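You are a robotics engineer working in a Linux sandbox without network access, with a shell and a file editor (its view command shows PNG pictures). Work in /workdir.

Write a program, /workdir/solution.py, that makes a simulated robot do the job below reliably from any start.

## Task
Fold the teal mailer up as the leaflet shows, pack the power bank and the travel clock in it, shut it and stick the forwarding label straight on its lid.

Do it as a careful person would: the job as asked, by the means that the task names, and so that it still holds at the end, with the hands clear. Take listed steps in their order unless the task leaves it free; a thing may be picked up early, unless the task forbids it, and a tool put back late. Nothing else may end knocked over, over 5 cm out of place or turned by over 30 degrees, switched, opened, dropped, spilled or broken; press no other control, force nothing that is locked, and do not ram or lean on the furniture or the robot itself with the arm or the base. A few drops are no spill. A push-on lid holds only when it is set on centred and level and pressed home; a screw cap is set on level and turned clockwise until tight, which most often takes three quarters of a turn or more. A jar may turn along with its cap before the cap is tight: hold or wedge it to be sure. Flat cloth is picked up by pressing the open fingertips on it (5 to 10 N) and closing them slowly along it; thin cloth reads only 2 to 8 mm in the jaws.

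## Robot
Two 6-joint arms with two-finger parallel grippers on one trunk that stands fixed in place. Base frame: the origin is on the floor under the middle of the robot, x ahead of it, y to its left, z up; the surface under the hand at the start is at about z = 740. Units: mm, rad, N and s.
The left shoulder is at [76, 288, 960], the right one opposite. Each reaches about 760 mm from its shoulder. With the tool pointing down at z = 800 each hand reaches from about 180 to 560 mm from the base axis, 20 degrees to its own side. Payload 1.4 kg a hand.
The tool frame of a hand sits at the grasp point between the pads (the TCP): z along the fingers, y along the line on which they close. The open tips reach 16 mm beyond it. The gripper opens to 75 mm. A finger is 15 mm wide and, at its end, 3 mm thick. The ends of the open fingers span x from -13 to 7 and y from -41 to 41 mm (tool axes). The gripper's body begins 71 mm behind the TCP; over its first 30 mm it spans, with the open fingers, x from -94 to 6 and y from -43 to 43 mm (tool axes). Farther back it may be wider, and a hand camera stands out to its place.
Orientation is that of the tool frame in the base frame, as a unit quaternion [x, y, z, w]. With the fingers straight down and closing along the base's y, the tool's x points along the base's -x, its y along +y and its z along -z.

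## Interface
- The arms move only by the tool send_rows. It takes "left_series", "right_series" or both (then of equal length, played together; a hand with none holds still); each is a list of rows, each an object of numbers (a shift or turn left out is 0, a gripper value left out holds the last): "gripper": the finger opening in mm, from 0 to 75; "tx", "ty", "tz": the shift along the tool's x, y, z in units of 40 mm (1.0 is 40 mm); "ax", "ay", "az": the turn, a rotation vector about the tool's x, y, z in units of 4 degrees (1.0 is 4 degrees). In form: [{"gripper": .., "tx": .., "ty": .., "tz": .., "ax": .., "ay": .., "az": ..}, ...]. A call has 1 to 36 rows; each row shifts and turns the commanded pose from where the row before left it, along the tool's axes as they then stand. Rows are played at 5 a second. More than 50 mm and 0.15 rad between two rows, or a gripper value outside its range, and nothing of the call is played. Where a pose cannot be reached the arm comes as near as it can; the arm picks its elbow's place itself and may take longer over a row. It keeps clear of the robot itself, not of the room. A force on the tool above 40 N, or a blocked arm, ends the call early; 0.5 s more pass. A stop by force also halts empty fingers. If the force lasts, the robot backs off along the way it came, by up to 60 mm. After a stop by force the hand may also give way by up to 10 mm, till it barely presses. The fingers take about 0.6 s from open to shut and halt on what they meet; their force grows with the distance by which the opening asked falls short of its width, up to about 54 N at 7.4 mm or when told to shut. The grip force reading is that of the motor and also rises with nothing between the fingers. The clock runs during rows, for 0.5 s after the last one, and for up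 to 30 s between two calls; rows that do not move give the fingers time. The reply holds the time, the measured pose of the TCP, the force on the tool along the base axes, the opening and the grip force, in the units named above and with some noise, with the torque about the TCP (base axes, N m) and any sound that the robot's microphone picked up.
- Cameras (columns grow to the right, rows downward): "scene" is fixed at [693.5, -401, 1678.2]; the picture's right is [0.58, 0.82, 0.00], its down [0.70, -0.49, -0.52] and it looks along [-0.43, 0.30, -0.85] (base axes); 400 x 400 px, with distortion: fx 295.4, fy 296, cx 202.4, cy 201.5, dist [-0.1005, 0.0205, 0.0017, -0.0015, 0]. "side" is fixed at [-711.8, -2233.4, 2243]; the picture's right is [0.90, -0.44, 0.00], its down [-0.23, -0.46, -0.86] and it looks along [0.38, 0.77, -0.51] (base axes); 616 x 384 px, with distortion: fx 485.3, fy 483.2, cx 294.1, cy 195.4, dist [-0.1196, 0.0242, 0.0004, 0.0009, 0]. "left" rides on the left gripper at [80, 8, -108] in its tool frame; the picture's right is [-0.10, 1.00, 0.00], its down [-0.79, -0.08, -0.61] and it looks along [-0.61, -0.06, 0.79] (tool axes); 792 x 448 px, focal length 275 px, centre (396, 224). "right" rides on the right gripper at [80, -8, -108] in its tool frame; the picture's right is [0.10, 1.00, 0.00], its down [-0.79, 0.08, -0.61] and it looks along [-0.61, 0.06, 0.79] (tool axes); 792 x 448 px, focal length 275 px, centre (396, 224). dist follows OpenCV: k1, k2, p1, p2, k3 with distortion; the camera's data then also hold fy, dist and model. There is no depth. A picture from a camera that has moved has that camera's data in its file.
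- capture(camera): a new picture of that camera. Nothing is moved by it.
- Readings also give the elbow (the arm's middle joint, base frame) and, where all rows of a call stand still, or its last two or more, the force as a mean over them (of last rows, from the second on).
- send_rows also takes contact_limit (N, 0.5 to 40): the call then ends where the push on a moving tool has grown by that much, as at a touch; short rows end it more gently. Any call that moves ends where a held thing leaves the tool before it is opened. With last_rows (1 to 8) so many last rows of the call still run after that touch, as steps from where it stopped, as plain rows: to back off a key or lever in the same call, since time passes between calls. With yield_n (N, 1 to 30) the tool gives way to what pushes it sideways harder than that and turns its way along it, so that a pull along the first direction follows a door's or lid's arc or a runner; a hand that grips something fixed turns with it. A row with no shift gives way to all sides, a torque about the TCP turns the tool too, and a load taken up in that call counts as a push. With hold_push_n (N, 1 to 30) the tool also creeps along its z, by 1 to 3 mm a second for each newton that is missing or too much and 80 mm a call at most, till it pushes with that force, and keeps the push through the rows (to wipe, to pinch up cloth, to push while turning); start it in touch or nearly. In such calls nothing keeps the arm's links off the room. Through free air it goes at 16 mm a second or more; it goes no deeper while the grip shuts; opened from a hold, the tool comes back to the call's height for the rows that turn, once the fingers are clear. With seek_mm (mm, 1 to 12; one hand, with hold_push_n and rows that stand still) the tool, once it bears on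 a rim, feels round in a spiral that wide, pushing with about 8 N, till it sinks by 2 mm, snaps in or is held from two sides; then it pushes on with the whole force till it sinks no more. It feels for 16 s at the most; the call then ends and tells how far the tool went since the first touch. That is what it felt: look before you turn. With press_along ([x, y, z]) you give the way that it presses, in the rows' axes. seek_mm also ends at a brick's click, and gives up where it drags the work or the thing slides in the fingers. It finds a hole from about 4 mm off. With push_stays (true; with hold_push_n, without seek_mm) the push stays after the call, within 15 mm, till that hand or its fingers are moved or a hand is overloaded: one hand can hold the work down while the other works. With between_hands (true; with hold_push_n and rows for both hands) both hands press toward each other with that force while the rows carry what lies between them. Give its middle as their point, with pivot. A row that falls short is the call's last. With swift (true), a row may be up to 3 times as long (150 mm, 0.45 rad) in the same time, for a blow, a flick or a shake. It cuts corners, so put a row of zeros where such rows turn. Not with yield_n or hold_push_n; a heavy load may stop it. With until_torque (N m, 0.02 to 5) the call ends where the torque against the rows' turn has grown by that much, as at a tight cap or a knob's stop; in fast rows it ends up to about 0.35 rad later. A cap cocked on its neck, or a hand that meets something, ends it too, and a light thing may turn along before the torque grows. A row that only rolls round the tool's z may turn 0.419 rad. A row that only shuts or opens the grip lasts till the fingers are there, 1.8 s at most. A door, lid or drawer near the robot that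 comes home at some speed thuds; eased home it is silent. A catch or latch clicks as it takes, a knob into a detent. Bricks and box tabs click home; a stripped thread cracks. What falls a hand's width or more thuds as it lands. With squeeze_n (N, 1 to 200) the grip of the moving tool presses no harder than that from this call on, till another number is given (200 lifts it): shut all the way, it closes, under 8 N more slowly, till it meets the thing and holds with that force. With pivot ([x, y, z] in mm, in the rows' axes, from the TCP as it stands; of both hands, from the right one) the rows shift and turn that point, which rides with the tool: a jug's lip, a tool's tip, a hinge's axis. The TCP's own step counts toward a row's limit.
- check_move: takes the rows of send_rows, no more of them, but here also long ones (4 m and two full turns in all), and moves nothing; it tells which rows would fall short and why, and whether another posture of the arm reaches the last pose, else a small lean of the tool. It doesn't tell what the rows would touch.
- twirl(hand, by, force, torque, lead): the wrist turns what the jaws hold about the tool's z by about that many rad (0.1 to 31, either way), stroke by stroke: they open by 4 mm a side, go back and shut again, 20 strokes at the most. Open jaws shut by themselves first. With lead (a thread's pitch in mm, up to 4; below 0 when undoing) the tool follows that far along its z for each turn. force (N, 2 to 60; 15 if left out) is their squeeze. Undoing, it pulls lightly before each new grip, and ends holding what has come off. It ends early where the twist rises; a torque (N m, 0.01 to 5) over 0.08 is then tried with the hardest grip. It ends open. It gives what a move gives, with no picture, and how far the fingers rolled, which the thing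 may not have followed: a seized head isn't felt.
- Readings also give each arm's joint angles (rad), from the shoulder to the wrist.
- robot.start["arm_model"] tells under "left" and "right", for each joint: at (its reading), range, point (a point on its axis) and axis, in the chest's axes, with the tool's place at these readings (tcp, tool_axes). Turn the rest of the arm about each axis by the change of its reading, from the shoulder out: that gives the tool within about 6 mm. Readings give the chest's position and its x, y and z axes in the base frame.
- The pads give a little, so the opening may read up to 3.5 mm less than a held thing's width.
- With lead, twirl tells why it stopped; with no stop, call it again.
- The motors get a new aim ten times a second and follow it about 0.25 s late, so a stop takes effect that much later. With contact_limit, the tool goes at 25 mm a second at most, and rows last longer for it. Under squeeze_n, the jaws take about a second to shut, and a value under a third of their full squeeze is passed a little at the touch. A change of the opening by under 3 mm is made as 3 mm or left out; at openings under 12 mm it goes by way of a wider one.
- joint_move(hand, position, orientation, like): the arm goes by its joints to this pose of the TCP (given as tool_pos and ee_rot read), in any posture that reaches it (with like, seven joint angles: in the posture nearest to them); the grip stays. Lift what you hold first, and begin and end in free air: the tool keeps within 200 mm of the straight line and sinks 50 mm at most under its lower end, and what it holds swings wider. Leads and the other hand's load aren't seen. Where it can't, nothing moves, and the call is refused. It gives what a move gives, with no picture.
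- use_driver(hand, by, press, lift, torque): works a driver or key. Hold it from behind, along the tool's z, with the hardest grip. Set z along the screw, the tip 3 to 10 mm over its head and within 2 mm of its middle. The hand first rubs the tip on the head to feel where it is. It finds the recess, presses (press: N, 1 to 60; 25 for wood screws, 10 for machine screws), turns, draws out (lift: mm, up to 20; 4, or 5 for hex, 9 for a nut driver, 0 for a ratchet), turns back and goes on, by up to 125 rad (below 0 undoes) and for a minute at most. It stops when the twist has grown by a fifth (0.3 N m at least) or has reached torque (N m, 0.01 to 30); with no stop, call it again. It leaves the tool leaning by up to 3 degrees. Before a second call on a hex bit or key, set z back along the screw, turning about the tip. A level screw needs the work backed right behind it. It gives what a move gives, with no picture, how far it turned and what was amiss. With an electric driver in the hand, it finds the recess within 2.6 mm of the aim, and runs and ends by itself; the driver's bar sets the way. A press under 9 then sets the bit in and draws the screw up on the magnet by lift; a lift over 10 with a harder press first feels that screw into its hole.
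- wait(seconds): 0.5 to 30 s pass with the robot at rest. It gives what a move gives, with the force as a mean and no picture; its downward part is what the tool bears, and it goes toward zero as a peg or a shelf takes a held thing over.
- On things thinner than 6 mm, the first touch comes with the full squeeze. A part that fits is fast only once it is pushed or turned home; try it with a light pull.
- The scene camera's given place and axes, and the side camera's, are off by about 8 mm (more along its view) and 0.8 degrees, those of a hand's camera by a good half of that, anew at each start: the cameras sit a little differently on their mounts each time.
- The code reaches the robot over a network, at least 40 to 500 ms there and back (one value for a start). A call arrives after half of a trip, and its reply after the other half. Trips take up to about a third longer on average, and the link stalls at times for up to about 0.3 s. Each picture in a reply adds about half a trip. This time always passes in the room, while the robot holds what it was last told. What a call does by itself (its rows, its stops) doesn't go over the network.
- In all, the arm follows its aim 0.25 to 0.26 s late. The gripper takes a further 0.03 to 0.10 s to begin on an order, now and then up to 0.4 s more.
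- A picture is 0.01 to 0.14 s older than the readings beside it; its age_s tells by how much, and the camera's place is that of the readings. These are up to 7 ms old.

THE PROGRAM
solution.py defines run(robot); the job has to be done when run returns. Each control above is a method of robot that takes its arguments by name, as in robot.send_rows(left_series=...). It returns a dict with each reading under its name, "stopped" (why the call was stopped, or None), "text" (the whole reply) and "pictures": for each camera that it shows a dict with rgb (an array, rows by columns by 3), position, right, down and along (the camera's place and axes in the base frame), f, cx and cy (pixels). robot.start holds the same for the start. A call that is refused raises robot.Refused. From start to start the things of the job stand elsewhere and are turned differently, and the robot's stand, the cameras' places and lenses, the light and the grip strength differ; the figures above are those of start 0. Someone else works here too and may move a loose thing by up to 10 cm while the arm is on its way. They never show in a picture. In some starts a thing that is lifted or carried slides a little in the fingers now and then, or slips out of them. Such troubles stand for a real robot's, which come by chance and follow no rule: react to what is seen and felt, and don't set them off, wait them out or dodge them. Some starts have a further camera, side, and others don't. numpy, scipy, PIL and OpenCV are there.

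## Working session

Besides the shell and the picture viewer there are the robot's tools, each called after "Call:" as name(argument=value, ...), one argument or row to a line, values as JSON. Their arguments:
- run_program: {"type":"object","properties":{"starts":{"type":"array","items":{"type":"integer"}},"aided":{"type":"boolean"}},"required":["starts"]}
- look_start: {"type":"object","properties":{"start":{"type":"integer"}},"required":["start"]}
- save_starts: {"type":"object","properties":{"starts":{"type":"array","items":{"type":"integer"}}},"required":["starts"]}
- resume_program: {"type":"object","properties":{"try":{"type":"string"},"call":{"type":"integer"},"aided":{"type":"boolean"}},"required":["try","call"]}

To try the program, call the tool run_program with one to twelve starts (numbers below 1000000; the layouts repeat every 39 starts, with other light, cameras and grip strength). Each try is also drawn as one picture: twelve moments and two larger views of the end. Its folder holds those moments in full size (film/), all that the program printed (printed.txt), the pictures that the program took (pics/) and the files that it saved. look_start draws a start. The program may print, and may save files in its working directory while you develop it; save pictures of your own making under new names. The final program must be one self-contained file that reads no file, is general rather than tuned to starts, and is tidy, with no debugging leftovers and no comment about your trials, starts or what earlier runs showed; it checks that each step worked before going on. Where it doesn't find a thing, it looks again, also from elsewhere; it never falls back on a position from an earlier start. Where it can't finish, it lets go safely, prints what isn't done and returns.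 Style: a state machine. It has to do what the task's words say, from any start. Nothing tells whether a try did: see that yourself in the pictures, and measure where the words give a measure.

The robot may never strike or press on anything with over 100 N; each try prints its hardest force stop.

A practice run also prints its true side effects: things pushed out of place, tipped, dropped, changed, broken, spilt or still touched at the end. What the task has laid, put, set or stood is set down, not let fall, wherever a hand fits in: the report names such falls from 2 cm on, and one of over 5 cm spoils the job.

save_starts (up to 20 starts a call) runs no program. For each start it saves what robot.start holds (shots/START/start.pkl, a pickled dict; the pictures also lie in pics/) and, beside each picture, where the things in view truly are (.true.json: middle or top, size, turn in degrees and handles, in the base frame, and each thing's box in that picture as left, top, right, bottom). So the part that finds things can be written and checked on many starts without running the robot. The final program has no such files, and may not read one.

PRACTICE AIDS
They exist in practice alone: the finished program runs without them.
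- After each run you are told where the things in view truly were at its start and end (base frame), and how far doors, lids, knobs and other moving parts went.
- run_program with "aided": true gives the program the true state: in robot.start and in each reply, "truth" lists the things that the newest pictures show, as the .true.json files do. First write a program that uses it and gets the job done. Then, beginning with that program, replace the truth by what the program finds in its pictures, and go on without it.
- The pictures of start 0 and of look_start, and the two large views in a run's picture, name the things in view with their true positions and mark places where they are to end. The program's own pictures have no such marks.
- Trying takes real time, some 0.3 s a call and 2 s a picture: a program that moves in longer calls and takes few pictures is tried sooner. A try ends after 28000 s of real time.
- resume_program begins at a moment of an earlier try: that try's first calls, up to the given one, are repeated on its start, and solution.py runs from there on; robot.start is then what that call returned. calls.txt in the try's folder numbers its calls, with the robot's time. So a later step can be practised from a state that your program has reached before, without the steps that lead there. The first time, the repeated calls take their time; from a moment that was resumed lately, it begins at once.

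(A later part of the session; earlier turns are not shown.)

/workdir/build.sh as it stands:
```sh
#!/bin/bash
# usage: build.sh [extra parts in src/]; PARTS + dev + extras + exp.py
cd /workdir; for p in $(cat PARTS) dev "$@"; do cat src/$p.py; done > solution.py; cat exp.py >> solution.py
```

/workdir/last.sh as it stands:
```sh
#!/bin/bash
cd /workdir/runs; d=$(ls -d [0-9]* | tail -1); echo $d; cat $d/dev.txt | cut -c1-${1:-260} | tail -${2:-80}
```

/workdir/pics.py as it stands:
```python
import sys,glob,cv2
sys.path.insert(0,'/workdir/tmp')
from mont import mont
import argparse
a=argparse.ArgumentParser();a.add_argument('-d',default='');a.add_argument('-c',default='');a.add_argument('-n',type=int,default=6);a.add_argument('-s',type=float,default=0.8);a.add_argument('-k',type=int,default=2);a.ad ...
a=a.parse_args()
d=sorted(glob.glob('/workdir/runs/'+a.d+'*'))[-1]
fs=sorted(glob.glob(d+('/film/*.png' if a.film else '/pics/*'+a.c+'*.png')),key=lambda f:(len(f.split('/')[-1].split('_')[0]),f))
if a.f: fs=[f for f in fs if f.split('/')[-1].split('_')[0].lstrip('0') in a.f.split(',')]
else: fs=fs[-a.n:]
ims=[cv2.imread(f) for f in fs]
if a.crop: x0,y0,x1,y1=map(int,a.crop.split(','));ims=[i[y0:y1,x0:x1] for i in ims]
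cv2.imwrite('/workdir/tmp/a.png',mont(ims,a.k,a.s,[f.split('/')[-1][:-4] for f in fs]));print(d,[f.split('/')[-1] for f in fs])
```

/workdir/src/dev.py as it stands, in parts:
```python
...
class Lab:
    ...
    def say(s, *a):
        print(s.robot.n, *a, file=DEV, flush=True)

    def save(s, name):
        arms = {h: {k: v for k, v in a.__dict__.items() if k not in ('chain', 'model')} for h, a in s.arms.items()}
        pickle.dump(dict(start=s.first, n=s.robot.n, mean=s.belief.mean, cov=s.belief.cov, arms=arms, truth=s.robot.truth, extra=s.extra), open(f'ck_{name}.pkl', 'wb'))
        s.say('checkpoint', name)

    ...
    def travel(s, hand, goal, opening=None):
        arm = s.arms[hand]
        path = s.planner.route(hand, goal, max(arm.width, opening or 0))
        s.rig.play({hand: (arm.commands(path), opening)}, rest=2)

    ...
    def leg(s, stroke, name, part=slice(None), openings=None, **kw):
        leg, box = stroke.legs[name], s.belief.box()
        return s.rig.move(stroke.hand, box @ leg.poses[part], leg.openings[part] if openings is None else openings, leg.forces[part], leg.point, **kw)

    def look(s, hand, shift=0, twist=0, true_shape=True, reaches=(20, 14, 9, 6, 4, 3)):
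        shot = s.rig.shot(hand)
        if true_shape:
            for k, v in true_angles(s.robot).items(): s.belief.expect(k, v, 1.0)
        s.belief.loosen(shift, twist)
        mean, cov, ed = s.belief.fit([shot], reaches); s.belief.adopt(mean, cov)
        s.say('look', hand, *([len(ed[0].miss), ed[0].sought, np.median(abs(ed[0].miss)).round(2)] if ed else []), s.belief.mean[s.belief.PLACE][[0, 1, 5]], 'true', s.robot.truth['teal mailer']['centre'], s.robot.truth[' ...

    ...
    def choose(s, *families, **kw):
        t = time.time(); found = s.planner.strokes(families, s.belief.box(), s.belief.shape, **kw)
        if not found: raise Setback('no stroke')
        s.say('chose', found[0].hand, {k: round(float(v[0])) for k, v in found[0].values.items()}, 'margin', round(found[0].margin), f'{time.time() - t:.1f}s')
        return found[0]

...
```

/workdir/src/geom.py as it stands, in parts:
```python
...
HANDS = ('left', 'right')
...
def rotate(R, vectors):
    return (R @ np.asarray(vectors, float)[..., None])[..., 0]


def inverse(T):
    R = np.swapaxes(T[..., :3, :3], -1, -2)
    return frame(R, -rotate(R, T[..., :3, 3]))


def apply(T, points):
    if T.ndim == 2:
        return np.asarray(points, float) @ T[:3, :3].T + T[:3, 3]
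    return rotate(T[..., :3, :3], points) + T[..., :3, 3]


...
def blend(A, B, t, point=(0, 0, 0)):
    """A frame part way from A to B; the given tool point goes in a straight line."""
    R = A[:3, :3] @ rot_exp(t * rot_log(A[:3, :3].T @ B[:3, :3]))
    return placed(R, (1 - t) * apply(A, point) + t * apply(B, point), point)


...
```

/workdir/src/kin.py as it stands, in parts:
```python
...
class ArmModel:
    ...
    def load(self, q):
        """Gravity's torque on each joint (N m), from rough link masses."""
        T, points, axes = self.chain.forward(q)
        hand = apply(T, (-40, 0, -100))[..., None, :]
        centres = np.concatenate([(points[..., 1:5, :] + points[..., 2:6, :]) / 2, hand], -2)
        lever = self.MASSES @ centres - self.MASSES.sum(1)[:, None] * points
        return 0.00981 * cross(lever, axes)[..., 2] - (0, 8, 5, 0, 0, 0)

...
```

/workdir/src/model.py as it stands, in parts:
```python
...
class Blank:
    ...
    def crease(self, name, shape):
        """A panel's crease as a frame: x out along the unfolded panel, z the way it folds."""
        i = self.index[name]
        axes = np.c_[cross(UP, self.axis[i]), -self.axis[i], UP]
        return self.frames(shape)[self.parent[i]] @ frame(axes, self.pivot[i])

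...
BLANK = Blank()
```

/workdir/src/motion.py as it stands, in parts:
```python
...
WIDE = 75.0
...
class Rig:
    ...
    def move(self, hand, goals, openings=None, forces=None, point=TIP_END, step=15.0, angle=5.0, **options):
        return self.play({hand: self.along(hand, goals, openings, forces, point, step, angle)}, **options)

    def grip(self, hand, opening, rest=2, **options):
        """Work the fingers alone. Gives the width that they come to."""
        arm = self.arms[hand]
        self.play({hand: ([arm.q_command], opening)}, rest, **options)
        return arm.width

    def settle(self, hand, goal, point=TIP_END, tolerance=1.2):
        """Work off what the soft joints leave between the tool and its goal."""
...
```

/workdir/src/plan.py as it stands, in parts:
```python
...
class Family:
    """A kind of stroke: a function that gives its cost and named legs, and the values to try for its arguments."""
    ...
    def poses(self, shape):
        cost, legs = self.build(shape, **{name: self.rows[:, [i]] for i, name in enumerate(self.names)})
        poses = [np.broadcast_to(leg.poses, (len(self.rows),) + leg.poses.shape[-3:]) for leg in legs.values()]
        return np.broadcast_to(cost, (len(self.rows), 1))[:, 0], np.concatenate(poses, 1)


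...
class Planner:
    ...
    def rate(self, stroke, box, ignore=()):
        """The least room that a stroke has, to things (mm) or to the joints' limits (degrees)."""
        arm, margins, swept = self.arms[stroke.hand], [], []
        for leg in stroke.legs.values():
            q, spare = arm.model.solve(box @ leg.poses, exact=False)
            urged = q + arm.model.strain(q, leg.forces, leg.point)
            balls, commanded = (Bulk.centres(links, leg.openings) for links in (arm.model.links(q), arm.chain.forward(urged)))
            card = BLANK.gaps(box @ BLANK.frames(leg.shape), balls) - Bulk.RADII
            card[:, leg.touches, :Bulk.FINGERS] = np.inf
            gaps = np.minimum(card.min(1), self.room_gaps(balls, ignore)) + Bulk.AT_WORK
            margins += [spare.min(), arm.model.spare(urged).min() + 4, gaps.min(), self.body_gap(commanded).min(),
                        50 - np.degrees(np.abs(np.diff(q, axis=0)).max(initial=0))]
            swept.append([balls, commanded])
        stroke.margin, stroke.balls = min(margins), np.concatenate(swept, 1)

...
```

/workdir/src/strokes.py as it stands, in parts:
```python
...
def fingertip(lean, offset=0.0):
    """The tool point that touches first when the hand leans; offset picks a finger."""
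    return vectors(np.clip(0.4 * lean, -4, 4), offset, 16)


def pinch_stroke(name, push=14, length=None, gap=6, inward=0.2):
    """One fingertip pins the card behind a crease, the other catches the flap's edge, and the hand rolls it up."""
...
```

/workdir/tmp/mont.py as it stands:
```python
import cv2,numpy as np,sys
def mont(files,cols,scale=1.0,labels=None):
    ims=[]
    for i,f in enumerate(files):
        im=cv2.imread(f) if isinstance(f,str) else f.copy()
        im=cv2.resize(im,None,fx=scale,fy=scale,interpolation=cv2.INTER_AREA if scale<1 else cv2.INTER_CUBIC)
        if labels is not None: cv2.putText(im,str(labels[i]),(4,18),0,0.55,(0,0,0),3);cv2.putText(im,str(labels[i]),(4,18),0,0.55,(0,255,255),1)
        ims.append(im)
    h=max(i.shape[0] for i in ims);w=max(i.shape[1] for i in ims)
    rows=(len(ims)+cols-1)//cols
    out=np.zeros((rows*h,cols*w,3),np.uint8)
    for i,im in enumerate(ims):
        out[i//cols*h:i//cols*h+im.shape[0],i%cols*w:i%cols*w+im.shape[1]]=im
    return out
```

```bash
cd /workdir && ./last.sh; python3 pics.py -c left -n 12 -k 3 -s 0.55
```

```text
033_start17
29 pair left {'side': 1, 'lean': 10, 'along': -45, 'middle': -20} 15 hold {'x': -40, 'y': 30, 'facing': 0, 'lean': 15} 16 score 14 2.0s
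34 look left 144 176 0.18 [ 340.   117.8 -153.1] true [340.0, 125.0, 742.0] -151.0
36 checkpoint near
38 plant tip [ 69.5 -41.   -2.5] r 70 a -2 w 43.9 F [0.5 1.  8.8] | [340.0, 125.0, 742.0] -151.0 0 
40 bear tip [ 78.  -47.1  -2.2] r 78 a -2 w 44.5 F [-2.4  7.2  9.3] | [340.0, 125.0, 742.0] -151.0 0 
42 lift tip [107.5 -63.1  11.9] r 108 a 6 w 43.9 F [-2.  -2.4 -2.8] | [341.0, 125.0, 742.0] -152.0 0 
44 lift tip [ 91.4 -63.8  26.2] r 95 a 16 w 43.9 F [-1.3 -2.7 -1.2] | [341.0, 125.0, 742.0] -152.0 0 
46 lift tip [ 62.8 -57.5  40.5] r 75 a 33 w 43.9 F [-1.  -3.7 -0.6] | [341.0, 125.0, 742.0] -152.0 0 
48 over tip [  0.5 -44.5  41.5] r 41 a 89 w 43.9 F [2.3 2.  0.4] | [341.0, 125.0, 742.0] -152.0 0 
50 over tip [-27.1 -44.2  31.7] r 42 a 130 w 43.9 F [3.6 1.8 0.9] | [341.0, 125.0, 742.0] -152.0 0 
52 over tip [-33.3 -38.4  -0.4] r 33 a -179 w 43.9 F [3.6 1.4 4.4] | [341.0, 125.0, 742.0] -152.0 0 
54 back tip [ 18. -43.  38.] r 42 a 65 w 43.9 F [-2.1 -2.6 -1.9] | [341.0, 125.0, 742.0] -152.0 0 
56 left tip [ 18.9 -46.7  90.7] r 93 a 78 w 43.9 F [-1.   1.2 -2.3] | [341.0, 125.0, 742.0] -152.0 0 
56 checkpoint front
/workdir/runs/033_start17 ['047_left.png', '052_left.png', '054_left.png', '056_left.png', '059_left.png', '062_left.png', '064_left.png', '067_left.png', '069_left.png', '072_left.png', '074_left.png']
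```

```bash
cd /workdir && sed -i 's/arm.model.strain(q, leg.forces, leg.point)/arm.model.strain(q, rotate(box[:3, :3], leg.forces), leg.point)/' src/plan.py && sed -i 's/else openings, leg.forces\[part\], leg.point/else openings, rotate(box[:3, :3], leg.forces[part]), leg.point/' src/dev.py && ./build.sh && python3 dry.py 17
```

```text
29 pair left {'side': 1, 'lean': 10, 'along': -45, 'middle': -20} 15 hold {'x': -40, 'y': 30, 'facing': 0, 'lean': 15} 16 score 14 2.5s
dry ok, clock 38
```

Call:
resume_program(
  try="025_start17",
  call=29,
  aided=true,
)

```text
start 17: the program ran to its end; ended at 117 s after 28 calls; force stops 0; side effects: parcel lid is still touched; picture: runs/034_start17/film.png
truly, at the start (base frame, mm): teal mailer middle [340.0, 125.0, 741.0], turned -151.0 degrees; power bank middle [374.0, -309.0, 748.0], turned 52.0 degrees; teal mailer inside top [342.0, 121.0, 743.0], turned -151.0 degrees; travel clock middle [254.0, -141.0, 749.0], turned -82.0 degrees; forwarding label middle [368.0, 493.0, 815.0], turned -123.0 degrees; teal mailer right back ear middle [285.0, -4.0, 741.0], turned to 0.0 degrees (shut 90.0, open 0.0); teal mailer right lid wing middle [336.0, -77.0, 741.0], turned to 0.0 degrees (shut 90.0, open 0.0); teal mailer right wall top middle [204.0, 51.0, 741.0], turned to -0.0 degrees (shut 90.0, open 0.0); teal mailer right outer wall middle [235.0, 67.0, 741.0], turned to -0.0 degrees (shut 90.0, open 0.0); teal mailer right inner wall middle [174.0, 34.0, 741.0], turned to -0.0 degrees (shut 90.0, open 0.0); teal mailer front wall middle [298.0, 202.0, 741.0], turned to 0.0 degrees (shut 90.0, open 0.0); teal mailer back wall middle [382.0, 47.0, 741.0], turned to -0.0 degrees (shut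 90.0, open 0.0); teal mailer lid middle [424.0, -29.0, 741.0], turned to 0.0 degrees (shut 90.0, open 0.0); teal mailer left front ear middle [395.0, 253.0, 741.0], turned to -0.0 degrees (shut 90.0, open 0.0); teal mailer tuck flap middle [463.0, -101.0, 741.0], turned to 0.0 degrees (shut 90.0, open 0.0); teal mailer right front ear middle [202.0, 148.0, 741.0], turned to -0.0 degrees (shut 90.0, open 0.0)
truly, at the end (base frame, mm): teal mailer middle [341.0, 121.0, 742.0], turned -151.0 degrees; power bank middle [374.0, -309.0, 748.0], turned 52.0 degrees; teal mailer inside top [343.0, 117.0, 743.0], turned -151.0 degrees; travel clock middle [254.0, -141.0, 749.0], turned -82.0 degrees; forwarding label middle [368.0, 493.0, 815.0], turned -123.0 degrees; teal mailer lid middle [426.0, -32.0, 741.0], turned to 0.0 degrees (shut 90.0, open 0.0); teal mailer left lid wing middle [514.0, 17.0, 742.0], turned to 0.2 degrees (shut 90.0, open 0.0); teal mailer tuck flap middle [466.0, -104.0, 742.0], turned to 0.1 degrees (shut 90.0, open 0.0); teal mailer back wall middle [384.0, 44.0, 742.0], turned to -0.0 degrees (shut 90.0, open 0.0); teal mailer left back ear middle [479.0, 99.0, 742.0], turned to 0.1 degrees (shut 90.0, open 0.0); teal mailer front wall middle [298.0, 197.0, 742.0], turned to 0.1 degrees (shut 90.0, open 0.0); teal mailer left front ear middle [395.0, 250.0, 742.0], turned to 0.0 degrees (shut 90.0, open 0.0); teal mailer right lid wing middle [338.0, -81.0, 742.0], turned to 0.0 degrees (shut 90.0, open 0.0); teal mailer left outer wall middle [446.0, 179.0, 742.0], turned to 0.0 degrees (shut 90.0, open 0.0); teal mailer left wall top middle [476.0, 196.0, 742.0], turned to -0.0 degrees (shut 90.0, open 0.0); teal mailer right back ear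 middle [287.0, -9.0, 742.0], turned to -0.0 degrees (shut 90.0, open 0.0)
truly, parts that move: teal mailer right back ear turns from 90 (shut) to 0 (open) degrees: 0 at the start, 0 to 0 on the way, -0 at the end; teal mailer right lid wing turns from 90 (shut) to 0 (open) degrees: 0 at the start, 0 to 0 on the way, 0 at the end; teal mailer right wall top turns from 90 (shut) to 0 (open) degrees: -0 at the start, -0 to -0 on the way, -0 at the end; teal mailer right outer wall turns from 90 (shut) to 0 (open) degrees: -0 at the start, -0 to -0 on the way, -0 at the end; teal mailer right inner wall turns from 90 (shut) to 0 (open) degrees: -0 at the start, -0 to -0 on the way, -0 at the end; teal mailer front wall turns from 90 (shut) to 0 (open) degrees: 0 at the start, 0 to 0.1 on the way, 0.1 at the end; teal mailer back wall turns from 90 (shut) to 0 (open) degrees: -0 at the start, -0 to -0 on the way, -0 at the end; teal mailer lid turns from 90 (shut) to 0 (open) degrees: 0 at the start, 0 to 0 on the way, 0 at the end
```

```bash
cd /workdir && ./last.sh; python3 pics.py -c left -n 12 -k 3 -s 0.55
```

```text
034_start17
29 pair left {'side': 1, 'lean': 10, 'along': -45, 'middle': -20} 15 hold {'x': -40, 'y': 30, 'facing': 0, 'lean': 15} 16 score 14 2.1s
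34 look left 145 177 0.13 [ 339.9  117.8 -153.1] true [340.0, 125.0, 742.0] -151.0
37 checkpoint near
39 plant tip [ 70.3 -40.3  -2.8] r 70 a -2 w 43.9 F [1.5 0.1 9.9] | [340.0, 125.0, 742.0] -151.0 0 
41 bear tip [ 53.9 -38.1  -0.5] r 54 a -0 w 44.5 F [9.4 3.7 1.3] | [341.0, 121.0, 742.0] -151.0 0 
43 lift tip [  3.3 -50.8  35.5] r 36 a 85 w 43.9 F [-3.1 -2.6 -2.6] | [341.0, 121.0, 742.0] -151.0 0 
45 lift tip [  6.4 -50.   48.8] r 49 a 83 w 43.9 F [-3.4 -2.8 -1.6] | [341.0, 121.0, 742.0] -151.0 0 
47 lift tip [ 16.6 -47.4  53.8] r 56 a 73 w 43.9 F [-2.3 -2.3 -1.9] | [341.0, 121.0, 742.0] -151.0 0 
49 over tip [ -0.9 -44.6  41.1] r 41 a 91 w 43.9 F [4.4 2.8 1. ] | [341.0, 121.0, 742.0] -151.0 0 
51 over tip [-27.5 -44.8  30.5] r 41 a 132 w 43.9 F [3.7 2.7 0.6] | [341.0, 121.0, 742.0] -151.0 0 
53 over tip [-33.6 -39.   -0.5] r 34 a -179 w 43.9 F [3.7 2.6 4.8] | [341.0, 121.0, 742.0] -151.0 0 
55 back tip [ 19.2 -42.3  37. ] r 42 a 63 w 43.9 F [-1.7 -2.2 -1.3] | [341.0, 121.0, 742.0] -151.0 0 
57 left tip [ 19.6 -48.   91.2] r 93 a 78 w 43.9 F [-0.3  0.3 -2.6] | [341.0, 121.0, 742.0] -151.0 0 
57 checkpoint front
/workdir/runs/034_start17 ['047_left.png', '053_left.png', '055_left.png', '058_left.png', '060_left.png', '063_left.png', '065_left.png', '068_left.png', '070_left.png', '073_left.png', '075_left.png']
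```

```bash
cd /workdir && python3 pics.py -c left -f 47,53,55,58 -k 2 -s 1.6 --crop 230,80,560,300
```

```text
/workdir/runs/034_start17 ['047_left.png', '053_left.png', '055_left.png', '058_left.png']
```

View /workdir/tmp/a.png

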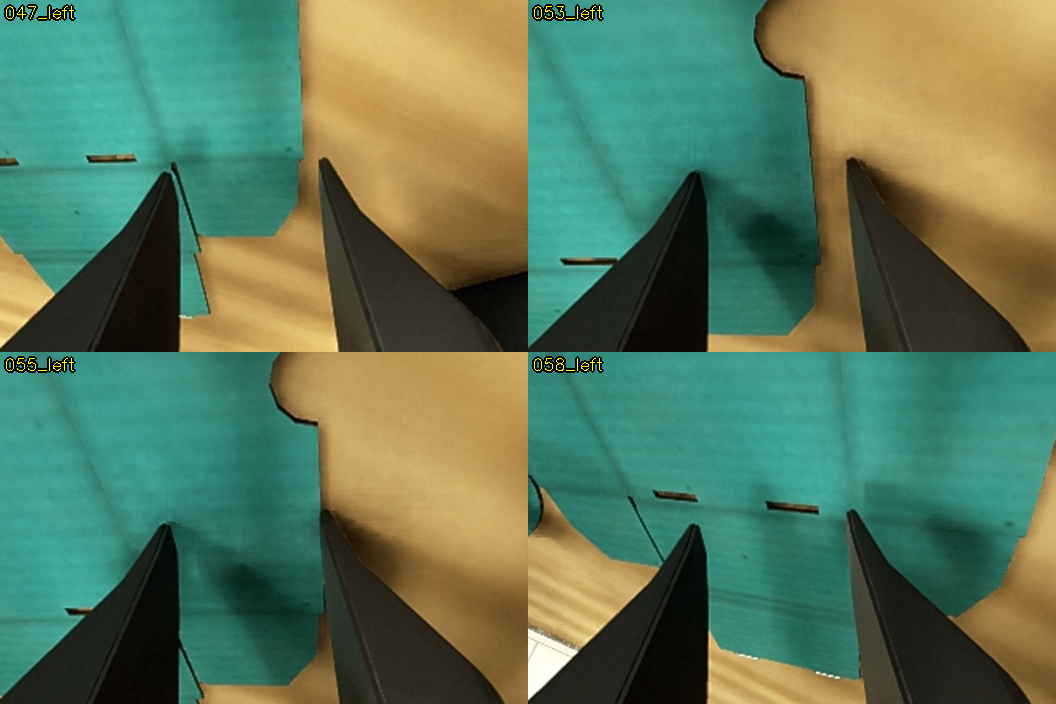

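```bash
cd /workdir && cat > exp.py <<'E'


def pinch(L, name, roll, leans, alongs, push=14, squeeze=8, length=None, gap=4, stepwise=False):
        st = L.choose(Family(pinch_stroke(name, push, length, gap), side=(1, -1), lean=leans, roll=[roll], along=alongs), hands=['left']); h = st.hand; arm = L.arms[h]
        side = st.values['side'][0]; lean = st.values['lean'][0]; K = BLANK.crease(name, L.belief.shape)
        def tips(): return ' '.join(str(apply(inverse(L.belief.box() @ K) @ arm.tool, fingertip(lean, s * side * arm.width / 2))) for s in (-1, 1))
        def state(tag): L.state(f'{tag} {tips()} w {arm.width} F {(L.belief.box() @ K)[:3, :3].T @ arm.force}', cams=[h])
        near = st.legs['near']; L.travel(h, L.belief.box() @ near.poses[0], WIDE); L.look(h, 1, .3)
        L.leg(st, 'near', part=slice(1, 2), rest=2); L.rig.settle(h, L.belief.box() @ near.poses[1], near.point)
        L.leg(st, 'press', rest=2); state('press')
        L.leg(st, 'shut', openings=0, squeeze_n=squeeze, rest=3); state('shut')
        leg, box = st.legs['roll'], L.belief.box(); sh = st.legs['shut'].poses[0]
        try:
            for t in (0.15, 0.3, 0.3, 0.45, 0.6, 0.8, 1):
                L.rig.move(h, box @ blend(sh, leg.poses[1], t, leg.point), 0, rotate(box[:3, :3], leg.forces[1]), leg.point, angle=7); state(f'roll {t * (roll + 2.4) - 2.4:.0f}')
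            L.leg(st, 'roll', part=slice(3, 5), openings=0); state('back')
            L.leg(st, 'open', rest=2)
        except Setback as e: L.say(e); L.rig.grip(h, WIDE)
        L.leg(st, 'leave'); L.look(h, 2, .5); state('done')

def trial(robot):
    L = Lab(robot, '/workdir/runs/025_start17/ck_cal.pkl')
    pinch(L, 'front', 40, (0,), (-55, -30, 30))
    pinch(L, 'front', 40, (0,), (-55, -30, 30))
E
./build.sh && python3 dry.py 17
```

```text
29 chose left {'side': 1, 'lean': 0, 'roll': 40, 'along': -30} margin 8 0.1s
59 chose left {'side': 1, 'lean': 0, 'roll': 40, 'along': -30} margin 8 0.1s
dry ok, clock 48
```

Call:
resume_program(
  try="025_start17",
  call=29,
  aided=true,
)

```text
start 17: the program ran to its end; ended at 137 s after 59 calls; force stops 0; side effects: none; picture: runs/035_start17/film.png
truly, at the start (base frame, mm): teal mailer middle [340.0, 125.0, 741.0], turned -151.0 degrees; power bank middle [374.0, -309.0, 748.0], turned 52.0 degrees; teal mailer inside top [342.0, 121.0, 743.0], turned -151.0 degrees; travel clock middle [254.0, -141.0, 749.0], turned -82.0 degrees; forwarding label middle [368.0, 493.0, 815.0], turned -123.0 degrees; teal mailer right back ear middle [285.0, -4.0, 741.0], turned to 0.0 degrees (shut 90.0, open 0.0); teal mailer right lid wing middle [336.0, -77.0, 741.0], turned to 0.0 degrees (shut 90.0, open 0.0); teal mailer right wall top middle [204.0, 51.0, 741.0], turned to -0.0 degrees (shut 90.0, open 0.0); teal mailer right outer wall middle [235.0, 67.0, 741.0], turned to -0.0 degrees (shut 90.0, open 0.0); teal mailer right inner wall middle [174.0, 34.0, 741.0], turned to -0.0 degrees (shut 90.0, open 0.0); teal mailer front wall middle [298.0, 202.0, 741.0], turned to 0.0 degrees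 (shut 90.0, open 0.0); teal mailer back wall middle [382.0, 47.0, 741.0], turned to -0.0 degrees (shut 90.0, open 0.0); teal mailer lid middle [424.0, -29.0, 741.0], turned to 0.0 degrees (shut 90.0, open 0.0); teal mailer left front ear middle [395.0, 253.0, 741.0], turned to -0.0 degrees (shut 90.0, open 0.0); teal mailer tuck flap middle [463.0, -101.0, 741.0], turned to 0.0 degrees (shut 90.0, open 0.0); teal mailer right front ear middle [202.0, 148.0, 741.0], turned to -0.0 degrees (shut 90.0, open 0.0)
truly, at the end (base frame, mm): teal mailer middle [330.0, 141.0, 742.0], turned -150.0 degrees; power bank middle [374.0, -309.0, 748.0], turned 52.0 degrees; teal mailer inside top [332.0, 137.0, 743.0], turned -150.0 degrees; travel clock middle [254.0, -141.0, 749.0], turned -82.0 degrees; forwarding label middle [368.0, 493.0, 815.0], turned -123.0 degrees; teal mailer front wall middle [286.0, 217.0, 743.0], turned to 3.4 degrees (shut 90.0, open 0.0); teal mailer left front ear middle [382.0, 271.0, 743.0], turned to 0.0 degrees (shut 90.0, open 0.0); teal mailer left outer wall middle [434.0, 201.0, 742.0], turned to 0.0 degrees (shut 90.0, open 0.0); teal mailer left wall top middle [464.0, 218.0, 742.0], turned to -0.0 degrees (shut 90.0, open 0.0); teal mailer right front ear middle [191.0, 161.0, 743.0], turned to -0.0 degrees (shut 90.0, open 0.0); teal mailer back wall middle [374.0, 64.0, 742.0], turned to -0.1 degrees (shut 90.0, open 0.0); teal mailer right outer wall middle [226.0, 81.0, 742.0], turned to 0.1 degrees (shut 90.0, open 0.0); teal mailer left inner wall middle [494.0, 235.0, 742.0], turned to -0.0 degrees (shut 90.0, open 0.0); teal mailer left back ear middle [468.0, 121.0, 742.0], turned to 0.0 degrees (shut 90.0, open 0.0); teal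 mailer right wall top middle [196.0, 63.0, 742.0], turned to -0.0 degrees (shut 90.0, open 0.0); teal mailer right back ear middle [278.0, 11.0, 742.0], turned to 0.1 degrees (shut 90.0, open 0.0)
truly, parts that move: teal mailer right back ear turns from 90 (shut) to 0 (open) degrees: 0 at the start, 0 to 0.1 on the way, 0.1 at the end; teal mailer right lid wing turns from 90 (shut) to 0 (open) degrees: 0 at the start, 0 to 0 on the way, 0 at the end; teal mailer right wall top turns from 90 (shut) to 0 (open) degrees: -0 at the start, -0 to -0 on the way, -0 at the end; teal mailer right outer wall turns from 90 (shut) to 0 (open) degrees: -0 at the start, -0 to 0.4 on the way, 0.1 at the end; teal mailer right inner wall turns from 90 (shut) to 0 (open) degrees: -0 at the start, -0 to -0 on the way, -0 at the end; teal mailer front wall turns from 90 (shut) to 0 (open) degrees: 0 at the start, 0 to 17.4 on the way, 3.4 at the end; teal mailer back wall turns from 90 (shut) to 0 (open) degrees: -0 at the start, -0.1 to -0 on the way, -0.1 at the end; teal mailer lid turns from 90 (shut) to 0 (open) degrees: 0 at the start, 0 to 0 on the way, 0 at the end
```

```bash
cd /workdir && ./last.sh; python3 pics.py -c left -n 30 -k 5 -s 0.9 --crop 230,100,560,290 >/dev/null
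```

```text
035_start17
29 chose left {'side': 1, 'lean': 0, 'roll': 40, 'along': -30} margin 8 0.1s
31 look left 151 189 0.23 [ 340.8  117.3 -153. ] true [340.0, 125.0, 741.0] -151.0
36 press [ -6.6 -28.8  -0.4] [ 68.5 -28.3  -3.1] w 75.1 F [-1.2 -0.4  8.9] | [340.0, 125.0, 741.0] -151.0 0 
38 shut [ -5.5 -27.9  -0.8] [ 60.8 -27.8  -3. ] w 66.3 F [ 5.1  0.4 16.3] | [340.0, 125.0, 741.0] -151.0 0 
40 roll 4 [ -5.7 -27.8  -0.7] [ 60.1 -27.7   4.1] w 66.0 F [ 5.1 -0.3 15.8] | [340.0, 125.0, 741.0] -151.0 0 front=7
42 roll 10 [ -6.  -27.7  -1. ] [ 58.6 -27.5  10.6] w 65.6 F [ 4.8 -0.7 14.1] | [340.0, 125.0, 741.0] -151.0 0 front=14
44 roll 10 [ -6.2 -28.1  -0.3] [ 58.3 -27.9  11.7] w 65.6 F [ 3.1 -1.6 10.3] | [340.0, 125.0, 741.0] -151.0 0 front=14
46 roll 17 [ -4.6 -27.8  -1. ] [ 54.3 -27.7  16.9] w 61.5 F [ 4.4  0.1 14.3] | [340.0, 126.0, 742.0] -151.0 0 front=3
48 roll 23 [  0.8 -28.1  -0.9] [ 29.8 -27.9  10.8] w 31.3 F [3.2 1.  8.8] | [338.0, 130.0, 742.0] -151.0 0 front=3
50 roll 32 [  9.2 -28.3  -1.2] [  9.5 -28.3  -1. ] w 0.3 F [2.6 1.2 4.4] | [337.0, 132.0, 742.0] -151.0 0 front=3
52 roll 40 [  8.7 -28.4  -1.2] [  8.9 -28.4  -1. ] w 0.3 F [5.1 2.  4.6] | [337.0, 132.0, 742.0] -151.0 0 front=3
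54 back [ 10.  -24.8  -0.9] [ 10.3 -24.8  -0.8] w 0.3 F [-4.1 -1.2  5.7] | [337.0, 132.0, 742.0] -151.0 0 front=3
57 look left 142 180 0.23 [ 337.9  122.6 -152.5] true [337.0, 132.0, 742.0] -151.0
58 done [-16.2 -30.4  59.6] [ 57.5 -30.6  70.3] w 74.5 F [-3.5 -2.6 -0.2] | [337.0, 132.0, 742.0] -151.0 0 front=3
58 chose left {'side': 1, 'lean': 0, 'roll': 40, 'along': -30} margin 9 0.1s
60 look left 153 191 0.25 [ 337.2  124.1 -152.5] true [337.0, 132.0, 742.0] -151.0
66 press [ -6.3 -27.9  -0.5] [ 68.2 -27.6  -3. ] w 74.5 F [-1.6  1.3  8.9] | [337.0, 132.0, 742.0] -151.0 0 front=3
68 shut [ -6.2 -27.3  -0.8] [ 61.1 -27.2  -3.2] w 67.3 F [ 6.1  1.3 16. ] | [337.0, 132.0, 741.0] -151.0 0 front=3
70 roll 4 [ -6.3 -27.5  -1.1] [ 60.8 -27.4   3.4] w 67.3 F [ 4.7 -0.2 13.4] | [337.0, 132.0, 741.0] -151.0 0 front=10
72 roll 10 [ -6.9 -27.3  -1.1] [ 59.1 -27.2  11. ] w 67.0 F [ 4.5  0.2 14. ] | [337.0, 132.0, 741.0] -151.0 0 front=17
74 roll 10 [ -6.7 -27.7  -0.7] [ 58.7 -27.4  11.5] w 66.6 F [ 3.3 -1.9  9.7] | [337.0, 132.0, 741.0] -151.0 0 front=17
76 roll 17 [ -5.1 -27.9  -1.1] [ 47.2 -27.9  14.8] w 54.7 F [ 2.9  0.5 12.3] | [336.0, 134.0, 742.0] -151.0 0 front=3
78 roll 23 [  0.9 -28.6  -1. ] [ 25.3 -28.5   8.5] w 26.2 F [0.4 1.2 9.8] | [335.0, 138.0, 742.0] -150.0 0 front=3
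80 roll 32 [  9.1 -29.1  -1.4] [  9.1 -29.1  -1.4] w 0.0 F [3.9 2.3 5.5] | [334.0, 140.0, 742.0] -150.0 0 front=3
82 roll 40 [  8.9 -29.5  -1.7] [  8.9 -29.5  -1.7] w 0.0 F [5.2 0.8 4.8] | [334.0, 140.0, 742.0] -150.0 0 front=3
84 back [ 14.  -26.5  -1.1] [ 14.  -26.5  -1.1] w 0.0 F [-2.8 -2.4  4.4] | [329.0, 142.0, 742.0] -150.0 0 front=3
87 look left 140 179 0.27 [ 331.4  132.5 -151.7] true [330.0, 141.0, 742.0] -150.0
88 done [-20.  -33.5  58.3] [ 54.3 -34.   69.2] w 75.1 F [-2.9 -1.7  0.1] | [330.0, 141.0, 742.0] -150.0 0 front=3
```

```bash
cd /workdir && cat > exp.py <<'E'


def pinch(L, name, rolls, leans, alongs, push=14, squeeze=8, length=None, gap=4, inward=0.2, hands=HANDS):
        roll = rolls[-1]
        st = L.choose(Family(pinch_stroke(name, push, length, gap, inward), side=(1, -1), lean=leans, roll=[roll], along=alongs), hands=hands); h = st.hand; arm = L.arms[h]
        side = st.values['side'][0]; lean = st.values['lean'][0]; K = BLANK.crease(name, L.belief.shape)
        def tips(): return ' '.join(str(apply(inverse(L.belief.box() @ K) @ arm.tool, fingertip(lean, s * side * arm.width / 2))) for s in (-1, 1))
        def state(tag): L.state(f'{tag} {tips()} w {arm.width} F {(L.belief.box() @ K)[:3, :3].T @ arm.force}', cams=[h])
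        near = st.legs['near']; L.travel(h, L.belief.box() @ near.poses[0], WIDE); L.look(h, 1, .3)
        L.leg(st, 'near', part=slice(1, 2), rest=2); L.rig.settle(h, L.belief.box() @ near.poses[1], near.point)
        L.leg(st, 'press', rest=2)
        L.leg(st, 'shut', openings=0, squeeze_n=squeeze, rest=3); state('shut'); w0 = arm.width
        leg, box = st.legs['roll'], L.belief.box(); sh = st.legs['shut'].poses[0]
        try:
            for r in list(rolls) + [roll * .7, roll * .4]:
                L.rig.move(h, box @ blend(sh, leg.poses[1], (r + 2.4) / (roll + 2.4), leg.point), 0, rotate(box[:3, :3], leg.forces[1]), leg.point, angle=7); state(f'roll {r}')
                if arm.width < w0 - 4: break
            L.rig.grip(h, WIDE)
        except Setback as e: L.say(e); L.rig.grip(h, WIDE)
        L.leg(st, 'leave'); L.look(h, 2, .5); state('done')

def trial(robot):
    L = Lab(robot, '/workdir/runs/025_start17/ck_cal.pkl')
    pinch(L, 'front', (10, 15, 20, 25, 30, 35, 40), (0,), (-55, -30, 30), 15, 15, inward=0.4, hands=['left'])
    pinch(L, 'front', (10, 15, 20), (0,), (-55, -30, 30), 15, 15, inward=0.4, hands=['left'])
    L.save('pinched')
E
./build.sh && python3 dry.py 17
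```

```text
29 chose left {'side': 1, 'lean': 0, 'roll': 40, 'along': -30} margin 8 0.1s
60 chose left {'side': 1, 'lean': 0, 'roll': 20, 'along': -30} margin 12 0.1s
dry ok, clock 46
```

Call:
resume_program(
  try="025_start17",
  call=29,
  aided=true,
)

```text
start 17: the program ran to its end; ended at 111 s after 29 calls; force stops 0; side effects: none; picture: runs/036_start17/film.png
truly, at the start (base frame, mm): teal mailer middle [340.0, 125.0, 741.0], turned -151.0 degrees; power bank middle [374.0, -309.0, 748.0], turned 52.0 degrees; teal mailer inside top [342.0, 121.0, 743.0], turned -151.0 degrees; travel clock middle [254.0, -141.0, 749.0], turned -82.0 degrees; forwarding label middle [368.0, 493.0, 815.0], turned -123.0 degrees; teal mailer right back ear middle [285.0, -4.0, 741.0], turned to 0.0 degrees (shut 90.0, open 0.0); teal mailer right lid wing middle [336.0, -77.0, 741.0], turned to 0.0 degrees (shut 90.0, open 0.0); teal mailer right wall top middle [204.0, 51.0, 741.0], turned to -0.0 degrees (shut 90.0, open 0.0); teal mailer right outer wall middle [235.0, 67.0, 741.0], turned to -0.0 degrees (shut 90.0, open 0.0); teal mailer right inner wall middle [174.0, 34.0, 741.0], turned to -0.0 degrees (shut 90.0, open 0.0); teal mailer front wall middle [298.0, 202.0, 741.0], turned to 0.0 degrees (shut 90.0, open 0.0); teal mailer back wall middle [382.0, 47.0, 741.0], turned to -0.0 degrees (shut 90.0, open 0.0); teal mailer lid middle [424.0, -29.0, 741.0], turned to 0.0 degrees (shut 90.0, open 0.0); teal mailer left front ear middle [395.0, 253.0, 741.0], turned to -0.0 degrees (shut 90.0, open 0.0); teal mailer tuck flap middle [463.0, -101.0, 741.0], turned to 0.0 degrees (shut 90.0, open 0.0); teal mailer right front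 ear middle [202.0, 148.0, 741.0], turned to -0.0 degrees (shut 90.0, open 0.0)
truly, at the end (base frame, mm): teal mailer middle [346.0, 112.0, 742.0], turned -152.0 degrees; power bank middle [374.0, -309.0, 748.0], turned 52.0 degrees; teal mailer inside top [348.0, 108.0, 743.0], turned -152.0 degrees; travel clock middle [254.0, -141.0, 749.0], turned -82.0 degrees; forwarding label middle [368.0, 493.0, 815.0], turned -123.0 degrees; teal mailer front wall middle [305.0, 190.0, 742.0], turned to 0.2 degrees (shut 90.0, open 0.0); teal mailer left front ear middle [403.0, 240.0, 742.0], turned to 0.0 degrees (shut 90.0, open 0.0); teal mailer left outer wall middle [452.0, 168.0, 742.0], turned to 0.1 degrees (shut 90.0, open 0.0); teal mailer right front ear middle [208.0, 138.0, 742.0], turned to 0.0 degrees (shut 90.0, open 0.0); teal mailer left wall top middle [483.0, 184.0, 742.0], turned to -0.1 degrees (shut 90.0, open 0.0); teal mailer right outer wall middle [239.0, 56.0, 742.0], turned to 0.2 degrees (shut 90.0, open 0.0); teal mailer left inner wall middle [513.0, 200.0, 742.0], turned to -0.0 degrees (shut 90.0, open 0.0); teal mailer back wall middle [387.0, 34.0, 742.0], turned to -0.1 degrees (shut 90.0, open 0.0); teal mailer left back ear middle [483.0, 86.0, 742.0], turned to 0.2 degrees (shut 90.0, open 0.0); teal mailer right wall top middle [209.0, 40.0, 742.0], turned to -0.1 degrees (shut 90.0, open 0.0); teal mailer right back ear middle [289.0, -16.0, 742.0], turned to 0.0 degrees (shut 90.0, open 0.0)
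truly, parts that move: teal mailer right back ear turns from 90 (shut) to 0 (open) degrees: 0 at the start, 0 to 0 on the way, 0 at the end; teal mailer right lid wing turns from 90 (shut) to 0 (open) degrees: 0 at the start, 0 to 0 on the way, 0 at the end; teal mailer right wall top turns from 90 (shut) to 0 (open) degrees: -0 at the start, -0.1 to -0 on the way, -0.1 at the end; teal mailer right outer wall turns from 90 (shut) to 0 (open) degrees: -0 at the start, -0 to 0.4 on the way, 0.2 at the end; teal mailer right inner wall turns from 90 (shut) to 0 (open) degrees: -0 at the start, -0 to -0 on the way, -0 at the end; teal mailer front wall turns from 90 (shut) to 0 (open) degrees: 0 at the start, 0 to 1.1 on the way, 0.2 at the end; teal mailer back wall turns from 90 (shut) to 0 (open) degrees: -0 at the start, -0.1 to -0 on the way, -0.1 at the end; teal mailer lid turns from 90 (shut) to 0 (open) degrees: 0 at the start, 0 to 0 on the way, 0 at the end
```

```bash
cd /workdir && ./last.sh
```

```text
036_start17
29 chose left {'side': 1, 'lean': 0, 'roll': 40, 'along': -30} margin 8 0.1s
31 look left 151 189 0.21 [ 340.6  117.  -153. ] true [340.0, 125.0, 741.0] -151.0
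37 shut [ -8.7 -28.1  -0.6] [ 60.  -27.9  -3.2] w 68.7 F [ 7.7  1.  16.2] | [340.0, 125.0, 741.0] -151.0 0 front=1
39 roll 10 [-13.3 -28.3  -0.9] [ 37.1 -28.3   6.4] w 51.0 F [ 3.9  0.5 11.8] | [343.0, 119.0, 742.0] -152.0 0 front=1
42 look left 135 174 0.23 [ 342.1  113.6 -153.4] true [343.0, 120.0, 742.0] -152.0
43 done [ -5.2 -31.4  60. ] [ 68.8 -30.1  70.7] w 74.8 F [-3.7 -2.6 -0.4] | [343.0, 120.0, 742.0] -152.0 0 front=1
43 chose left {'side': 1, 'lean': 0, 'roll': 20, 'along': -30} margin 12 0.1s
45 look left 152 189 0.31 [ 342.8  113.6 -153.6] true [343.0, 120.0, 742.0] -152.0
52 shut [ -9.5 -28.   -0.5] [ 58.2 -28.2  -3.1] w 67.7 F [ 9.   0.9 15.9] | [343.0, 120.0, 741.0] -152.0 0 front=1
54 roll 10 [-12.4 -28.4  -1.1] [ 25.  -28.1   3.7] w 37.7 F [3.  0.7 9.5] | [346.0, 112.0, 742.0] -153.0 0 
57 look left 140 178 0.19 [ 344.8  106.8 -154. ] true [346.0, 112.0, 742.0] -152.0
58 done [ -4.5 -32.   59.4] [ 70.4 -31.5  64.8] w 75.1 F [-3.1 -2.8 -0.4] | [346.0, 112.0, 742.0] -152.0 0 
58 checkpoint pinched
```

```bash
cd /workdir && python3 - <<'E'
import json
for n in range(39):
    t={x['name']:x for x in json.load(open(f'shots/{n}/pics/000_scene.true.json'))['things']}
    def f(k): 
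        x=t.get(k); return f"({x['centre'][0]:.0f},{x['centre'][1]:.0f},{x['yaw']:.0f})" if x else '-'
    print(n,f('teal mailer'),'P',f('power bank'),'C',f('travel clock'),'L',f('forwarding label'))
E
grep -l "111" runs/*/printed.txt runs/*/dev.txt 2>/dev/null | head; grep -h -i "inner\|ear" runs/02[0-2]*/dev.txt | cut -c1-200 | tail -30
```

```text
0 (290,27,-71) P (243,-371,-86) C (377,-241,-43) L (371,370,-119)
1 (382,100,-96) P (653,-256,-89) C (351,-306,148) L (413,431,-84)
2 (462,54,-120) P (536,-214,-172) C (294,-224,139) L (518,338,-56)
3 (458,48,-90) P (457,-260,-92) C (588,-161,-71) L (588,305,-66)
4 (295,94,-133) P (542,-280,-101) C (344,-200,43) L (298,472,-109)
5 (384,2,-111) P (559,-241,-22) C (378,-275,93) L (374,431,-105)
6 (368,-40,-69) P (574,-422,136) C (410,-395,-167) L (415,307,-52)
7 (417,8,-67) P (436,-331,-121) C (243,-221,133) L (430,365,-106)
8 (458,80,45) P (518,-213,36) C (386,-248,-105) L (404,456,-69)
9 (479,-70,-103) P (702,-319,24) C (575,-404,93) L (551,298,-84)
10 (392,-75,45) P (610,-389,-19) C (425,-365,-131) L (349,339,-125)
11 (364,-42,-17) P (398,-447,-84) C (387,-299,105) L (273,384,-94)
12 (288,-25,-98) P (426,-331,-103) C (550,-218,86) L (399,234,-55)
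13 (319,43,-98) P (480,-292,-128) C (643,-163,102) L (335,374,-62)
14 (329,78,-43) P (543,-220,126) C (297,-249,152) L (433,411,-112)
15 (446,79,-3) P (509,-249,-55) C (343,-341,-69) L (330,414,-68)
16 (461,49,-101) P (460,-263,132) C (686,-264,80) L (543,396,-95)
17 (340,125,-151) P (374,-309,52) C (254,-141,-82) L (368,493,-123)
18 (365,21,-35) P (504,-402,-60) C (326,-241,-143) L (293,383,-120)
19 (400,108,175) P (579,-174,-86) C (351,-274,-131) L (551,350,-109)
20 (416,50,-107) P (567,-238,3) C (681,-166,-28) L (613,314,-115)
21 (359,-44,-7) P (381,-235,6) C (233,-259,163) L (271,440,-68)
22 (366,197,163) P (421,-286,127) C (274,-292,-46) L (445,377,-94)
23 (295,163,-92) P (360,-89,140) C (477,-44,68) L (397,482,-98)
24 (384,-31,-106) P (515,-336,-32) C (399,-296,58) L (595,299,-96)
25 (466,130,-158) P (556,-201,54) C (391,-182,66) L (511,358,-93)
26 (529,-103,110) P (565,-385,-141) C (416,-341,-21) L (394,299,-92)
27 (419,38,-66) P (486,-333,-20) C (607,-186,-49) L (633,386,-85)
28 (448,-4,-83) P (649,-199,-128) C (608,-341,82) L (481,314,-80)
29 (335,-11,-104) P (290,-408,-74) C (512,-321,93) L (510,161,-101)
30 (427,-73,-93) P (673,-256,63) C (545,-278,-41) L (448,387,-103)
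31 (352,-17,-76) P (556,-159,-26) C (563,-282,-51) L (521,319,-84)
32 (332,161,-120) P (474,-108,144) C (330,-201,163) L (524,448,-112)
33 (349,77,-118) P (413,-165,-57) C (278,-231,-124) L (484,396,-89)
34 (417,-26,-120) P (588,-297,-177) C (507,-442,-10) L (557,295,-127)
35 (391,-80,40) P (301,-326,49) C (493,-264,-136) L (494,319,-63)
36 (438,11,-87) P (653,-282,103) C (426,-262,89) L (403,357,-72)
37 (377,9,-84) P (685,-129,-148) C (367,-344,-83) L (504,278,-104)
38 (387,95,-94) P (583,-214,152) C (637,-88,-104) L (617,310,-62)
runs/009_start3/dev.txt
46 pic | tips [-182.    -2.6   16.1] [ 379.7 -236.   203. ] F [-0.7  1.  17. ] [1.8 0.5 1. ] | box [459.0, 46.0, 742.0] -89.0 0 innerL=33 topL=1
47 roll 36 54.8 [array([-158.7,   -2.9,    2.1]), array([-201.9,   -2.7,   35.8])] | tips [-180.3   -2.8   19. ] [ 379.7 -236.   203. ] F [ 3.6  0.3 17.9] [2.  0.1 0.2] | box [459.0, 46.0, 742.0] -89.
49 open | tips [-185.1   -2.4   23.8] [ 379.7 -236.2  203.1] F [ 3.7  1.5 18.2] [ 1.7 -0.1  1.6] | box [459.0, 46.0, 742.0] -89.0 0 innerL=15 topL=-1
37 roll 3 w 55.7 in [ 0.5 -0.5] out [56.2  2.5] F [-0.3  1.8 20.6] | [458.0, 51.0, 742.0] -90.0 0 front_earL=5.7
38 roll 8 w 51.3 in [ 3.2 -0.3] out [53.9  7.7] F [-0.9  3.3 20.5] | [458.0, 51.0, 742.0] -90.0 0 front_earL=11.2
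39 roll 14 w 51.3 in [2.7 0. ] out [52.2 13.5] F [-1.2  2.6 19.8] | [458.0, 51.0, 742.0] -90.0 0 front_earL=17.6
40 roll 20 w 50.5 in [ 2.7 -0. ] out [49.7 18.4] F [-0.5  2.  18.8] | [458.0, 51.0, 742.0] -90.0 0 front_earL=24.0
41 roll 26 w 48.4 in [3.8 0.2] out [46.7 22.6] F [-1.2  1.8 18.6] | [458.0, 50.0, 742.0] -90.0 0 front_earL=29.9
42 roll 32 w 48.4 in [3.3 0.2] out [43.4 27.2] F [-1.2  3.3 17.7] | [458.0, 50.0, 742.0] -90.0 0 front_earL=36.3
43 roll 38 w 47.8 in [2.9 0.3] out [39.6 31. ] F [-1.3  3.  17.2] | [458.0, 50.0, 742.0] -90.0 0 front_earL=42.3
44 open w 74.5 in [2.4 0.2] out [59.3 48.4] F [ 4.2 -4.6  5.8] | [458.0, 50.0, 742.0] -90.0 0 front_earL=11.0
46 up w 74.8 in [-2.4 68.6] out [72.4 70. ] F [ 4.4 -2.5 -0.3] | [458.0, 50.0, 742.0] -90.0 0 front_earL=12.3
51 before w 30.4 in [44.7 29.6] out [62.1  4.7] F [-2.9 -0.1  2.2] | [458.0, 50.0, 742.0] -90.0 0 front_earL=12.3
53 under w 30.4 in [22.1 24.6] out [39.6 -0.3] F [ 3.   1.9 -2.9] | [458.0, 49.0, 742.0] -90.0 0 front_earL=14.5
55 gripped w 2.0 in [23.8 18.1] out [24.9 16.5] F [ 1.6  0.6 -2.3] | [460.0, 44.0, 742.0] -89.0 0 front_earL=33.7 front_earR=0.7
57 fold 50 w 2.0 in [18.6 23.5] out [20.1 22.2] F [3.1 1.  1.8] | [459.0, 43.0, 742.0] -89.0 0 front_earL=47.8 front_earR=0.7
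59 released w 74.5 in [-8.1 46.2] out [49.1 -1.5] F [0.4 0.6 2.4] | [460.0, 41.0, 742.0] -89.0 0 front_earL=21.2 front_earR=0.7
60 regripped w 2.9 in [19.  26.1] out [21.2 24.2] F [1.4 2.4 4.3] | [460.0, 32.0, 742.0] -88.0 0 front_earL=37.1 front_earR=0.7
62 fold 70 w 2.0 in [ 2.8 39.1] out [ 4.6 38.3] F [-0.9  1.2  5.5] | [459.0, 29.0, 742.0] -89.0 0 front_earL=62.1 front_earR=0.7
64 released w 75.1 in [-20.   44.6] out [51.  20.1] F [-1.5  0.5  0.5] | [460.0, 24.0, 741.0] -88.0 0 front_earL=28.9 front_earR=0.7
65 regripped w 0.0 in [15.4 32.1] out [15.4 32.1] F [-1.5  0.2  1.3] | [460.0, 24.0, 741.0] -88.0 0 front_earL=28.9 front_earR=0.7
67 fold 90 w 0.0 in [ 4.2 20.6] out [ 4.2 20.6] F [-3.9  3.3  1.8] | [460.0, 24.0, 742.0] -88.0 0 front_earL=27.7 front_earR=0.7
69 released w 74.8 in [-33.1  19.8] out [41.7 20.8] F [-4.4  3.9  0.6] | [460.0, 26.0, 742.0] -89.0 0 front_earL=23.1 front_earR=0.7
70 regripped w 0.0 in [ 4.2 20.1] out [ 4.2 20.1] F [-2.6  1.5  1. ] | [460.0, 26.0, 742.0] -89.0 0 front_earL=23.1 front_earR=0.7
72 fold 105 w 0.0 in [-7.3 19.1] out [-7.3 19.1] F [-5.4  3.5  2. ] | [460.0, 26.0, 742.0] -89.0 0 front_earL=23.1 front_earR=0.7
74 released w 75.1 in [-43.5   9.5] out [29.2 28.6] F [-3.6  1.6  0.8] | [460.0, 26.0, 742.0] -89.0 0 front_earL=23.1 front_earR=0.7
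75 regripped w 0.0 in [-7.1 19.1] out [-7.1 19.1] F [-3.1  1.8  1.3] | [460.0, 26.0, 742.0] -89.0 0 front_earL=23.1 front_earR=0.7
77 fold 120 w 0.0 in [-15.9  13.6] out [-15.9  13.6] F [-4.7  4.3  0.2] | [460.0, 26.0, 742.0] -89.0 0 front_earL=23.1 front_earR=0.7
79 released w 74.8 in [-41.8   1.5] out [22.3 40.1] F [-1.3  3.9  3.2] | [459.0, 26.0, 742.0] -89.0 0 front_earL=23.1 front_earR=0.7
80 regripped w 0.0 in [-12.9  18.2] out [-12.9  18.2] F [0.2 0.4 1.7] | [459.0, 26.0, 742.0] -89.0 0 front_earL=23.1 front_earR=0.7
```

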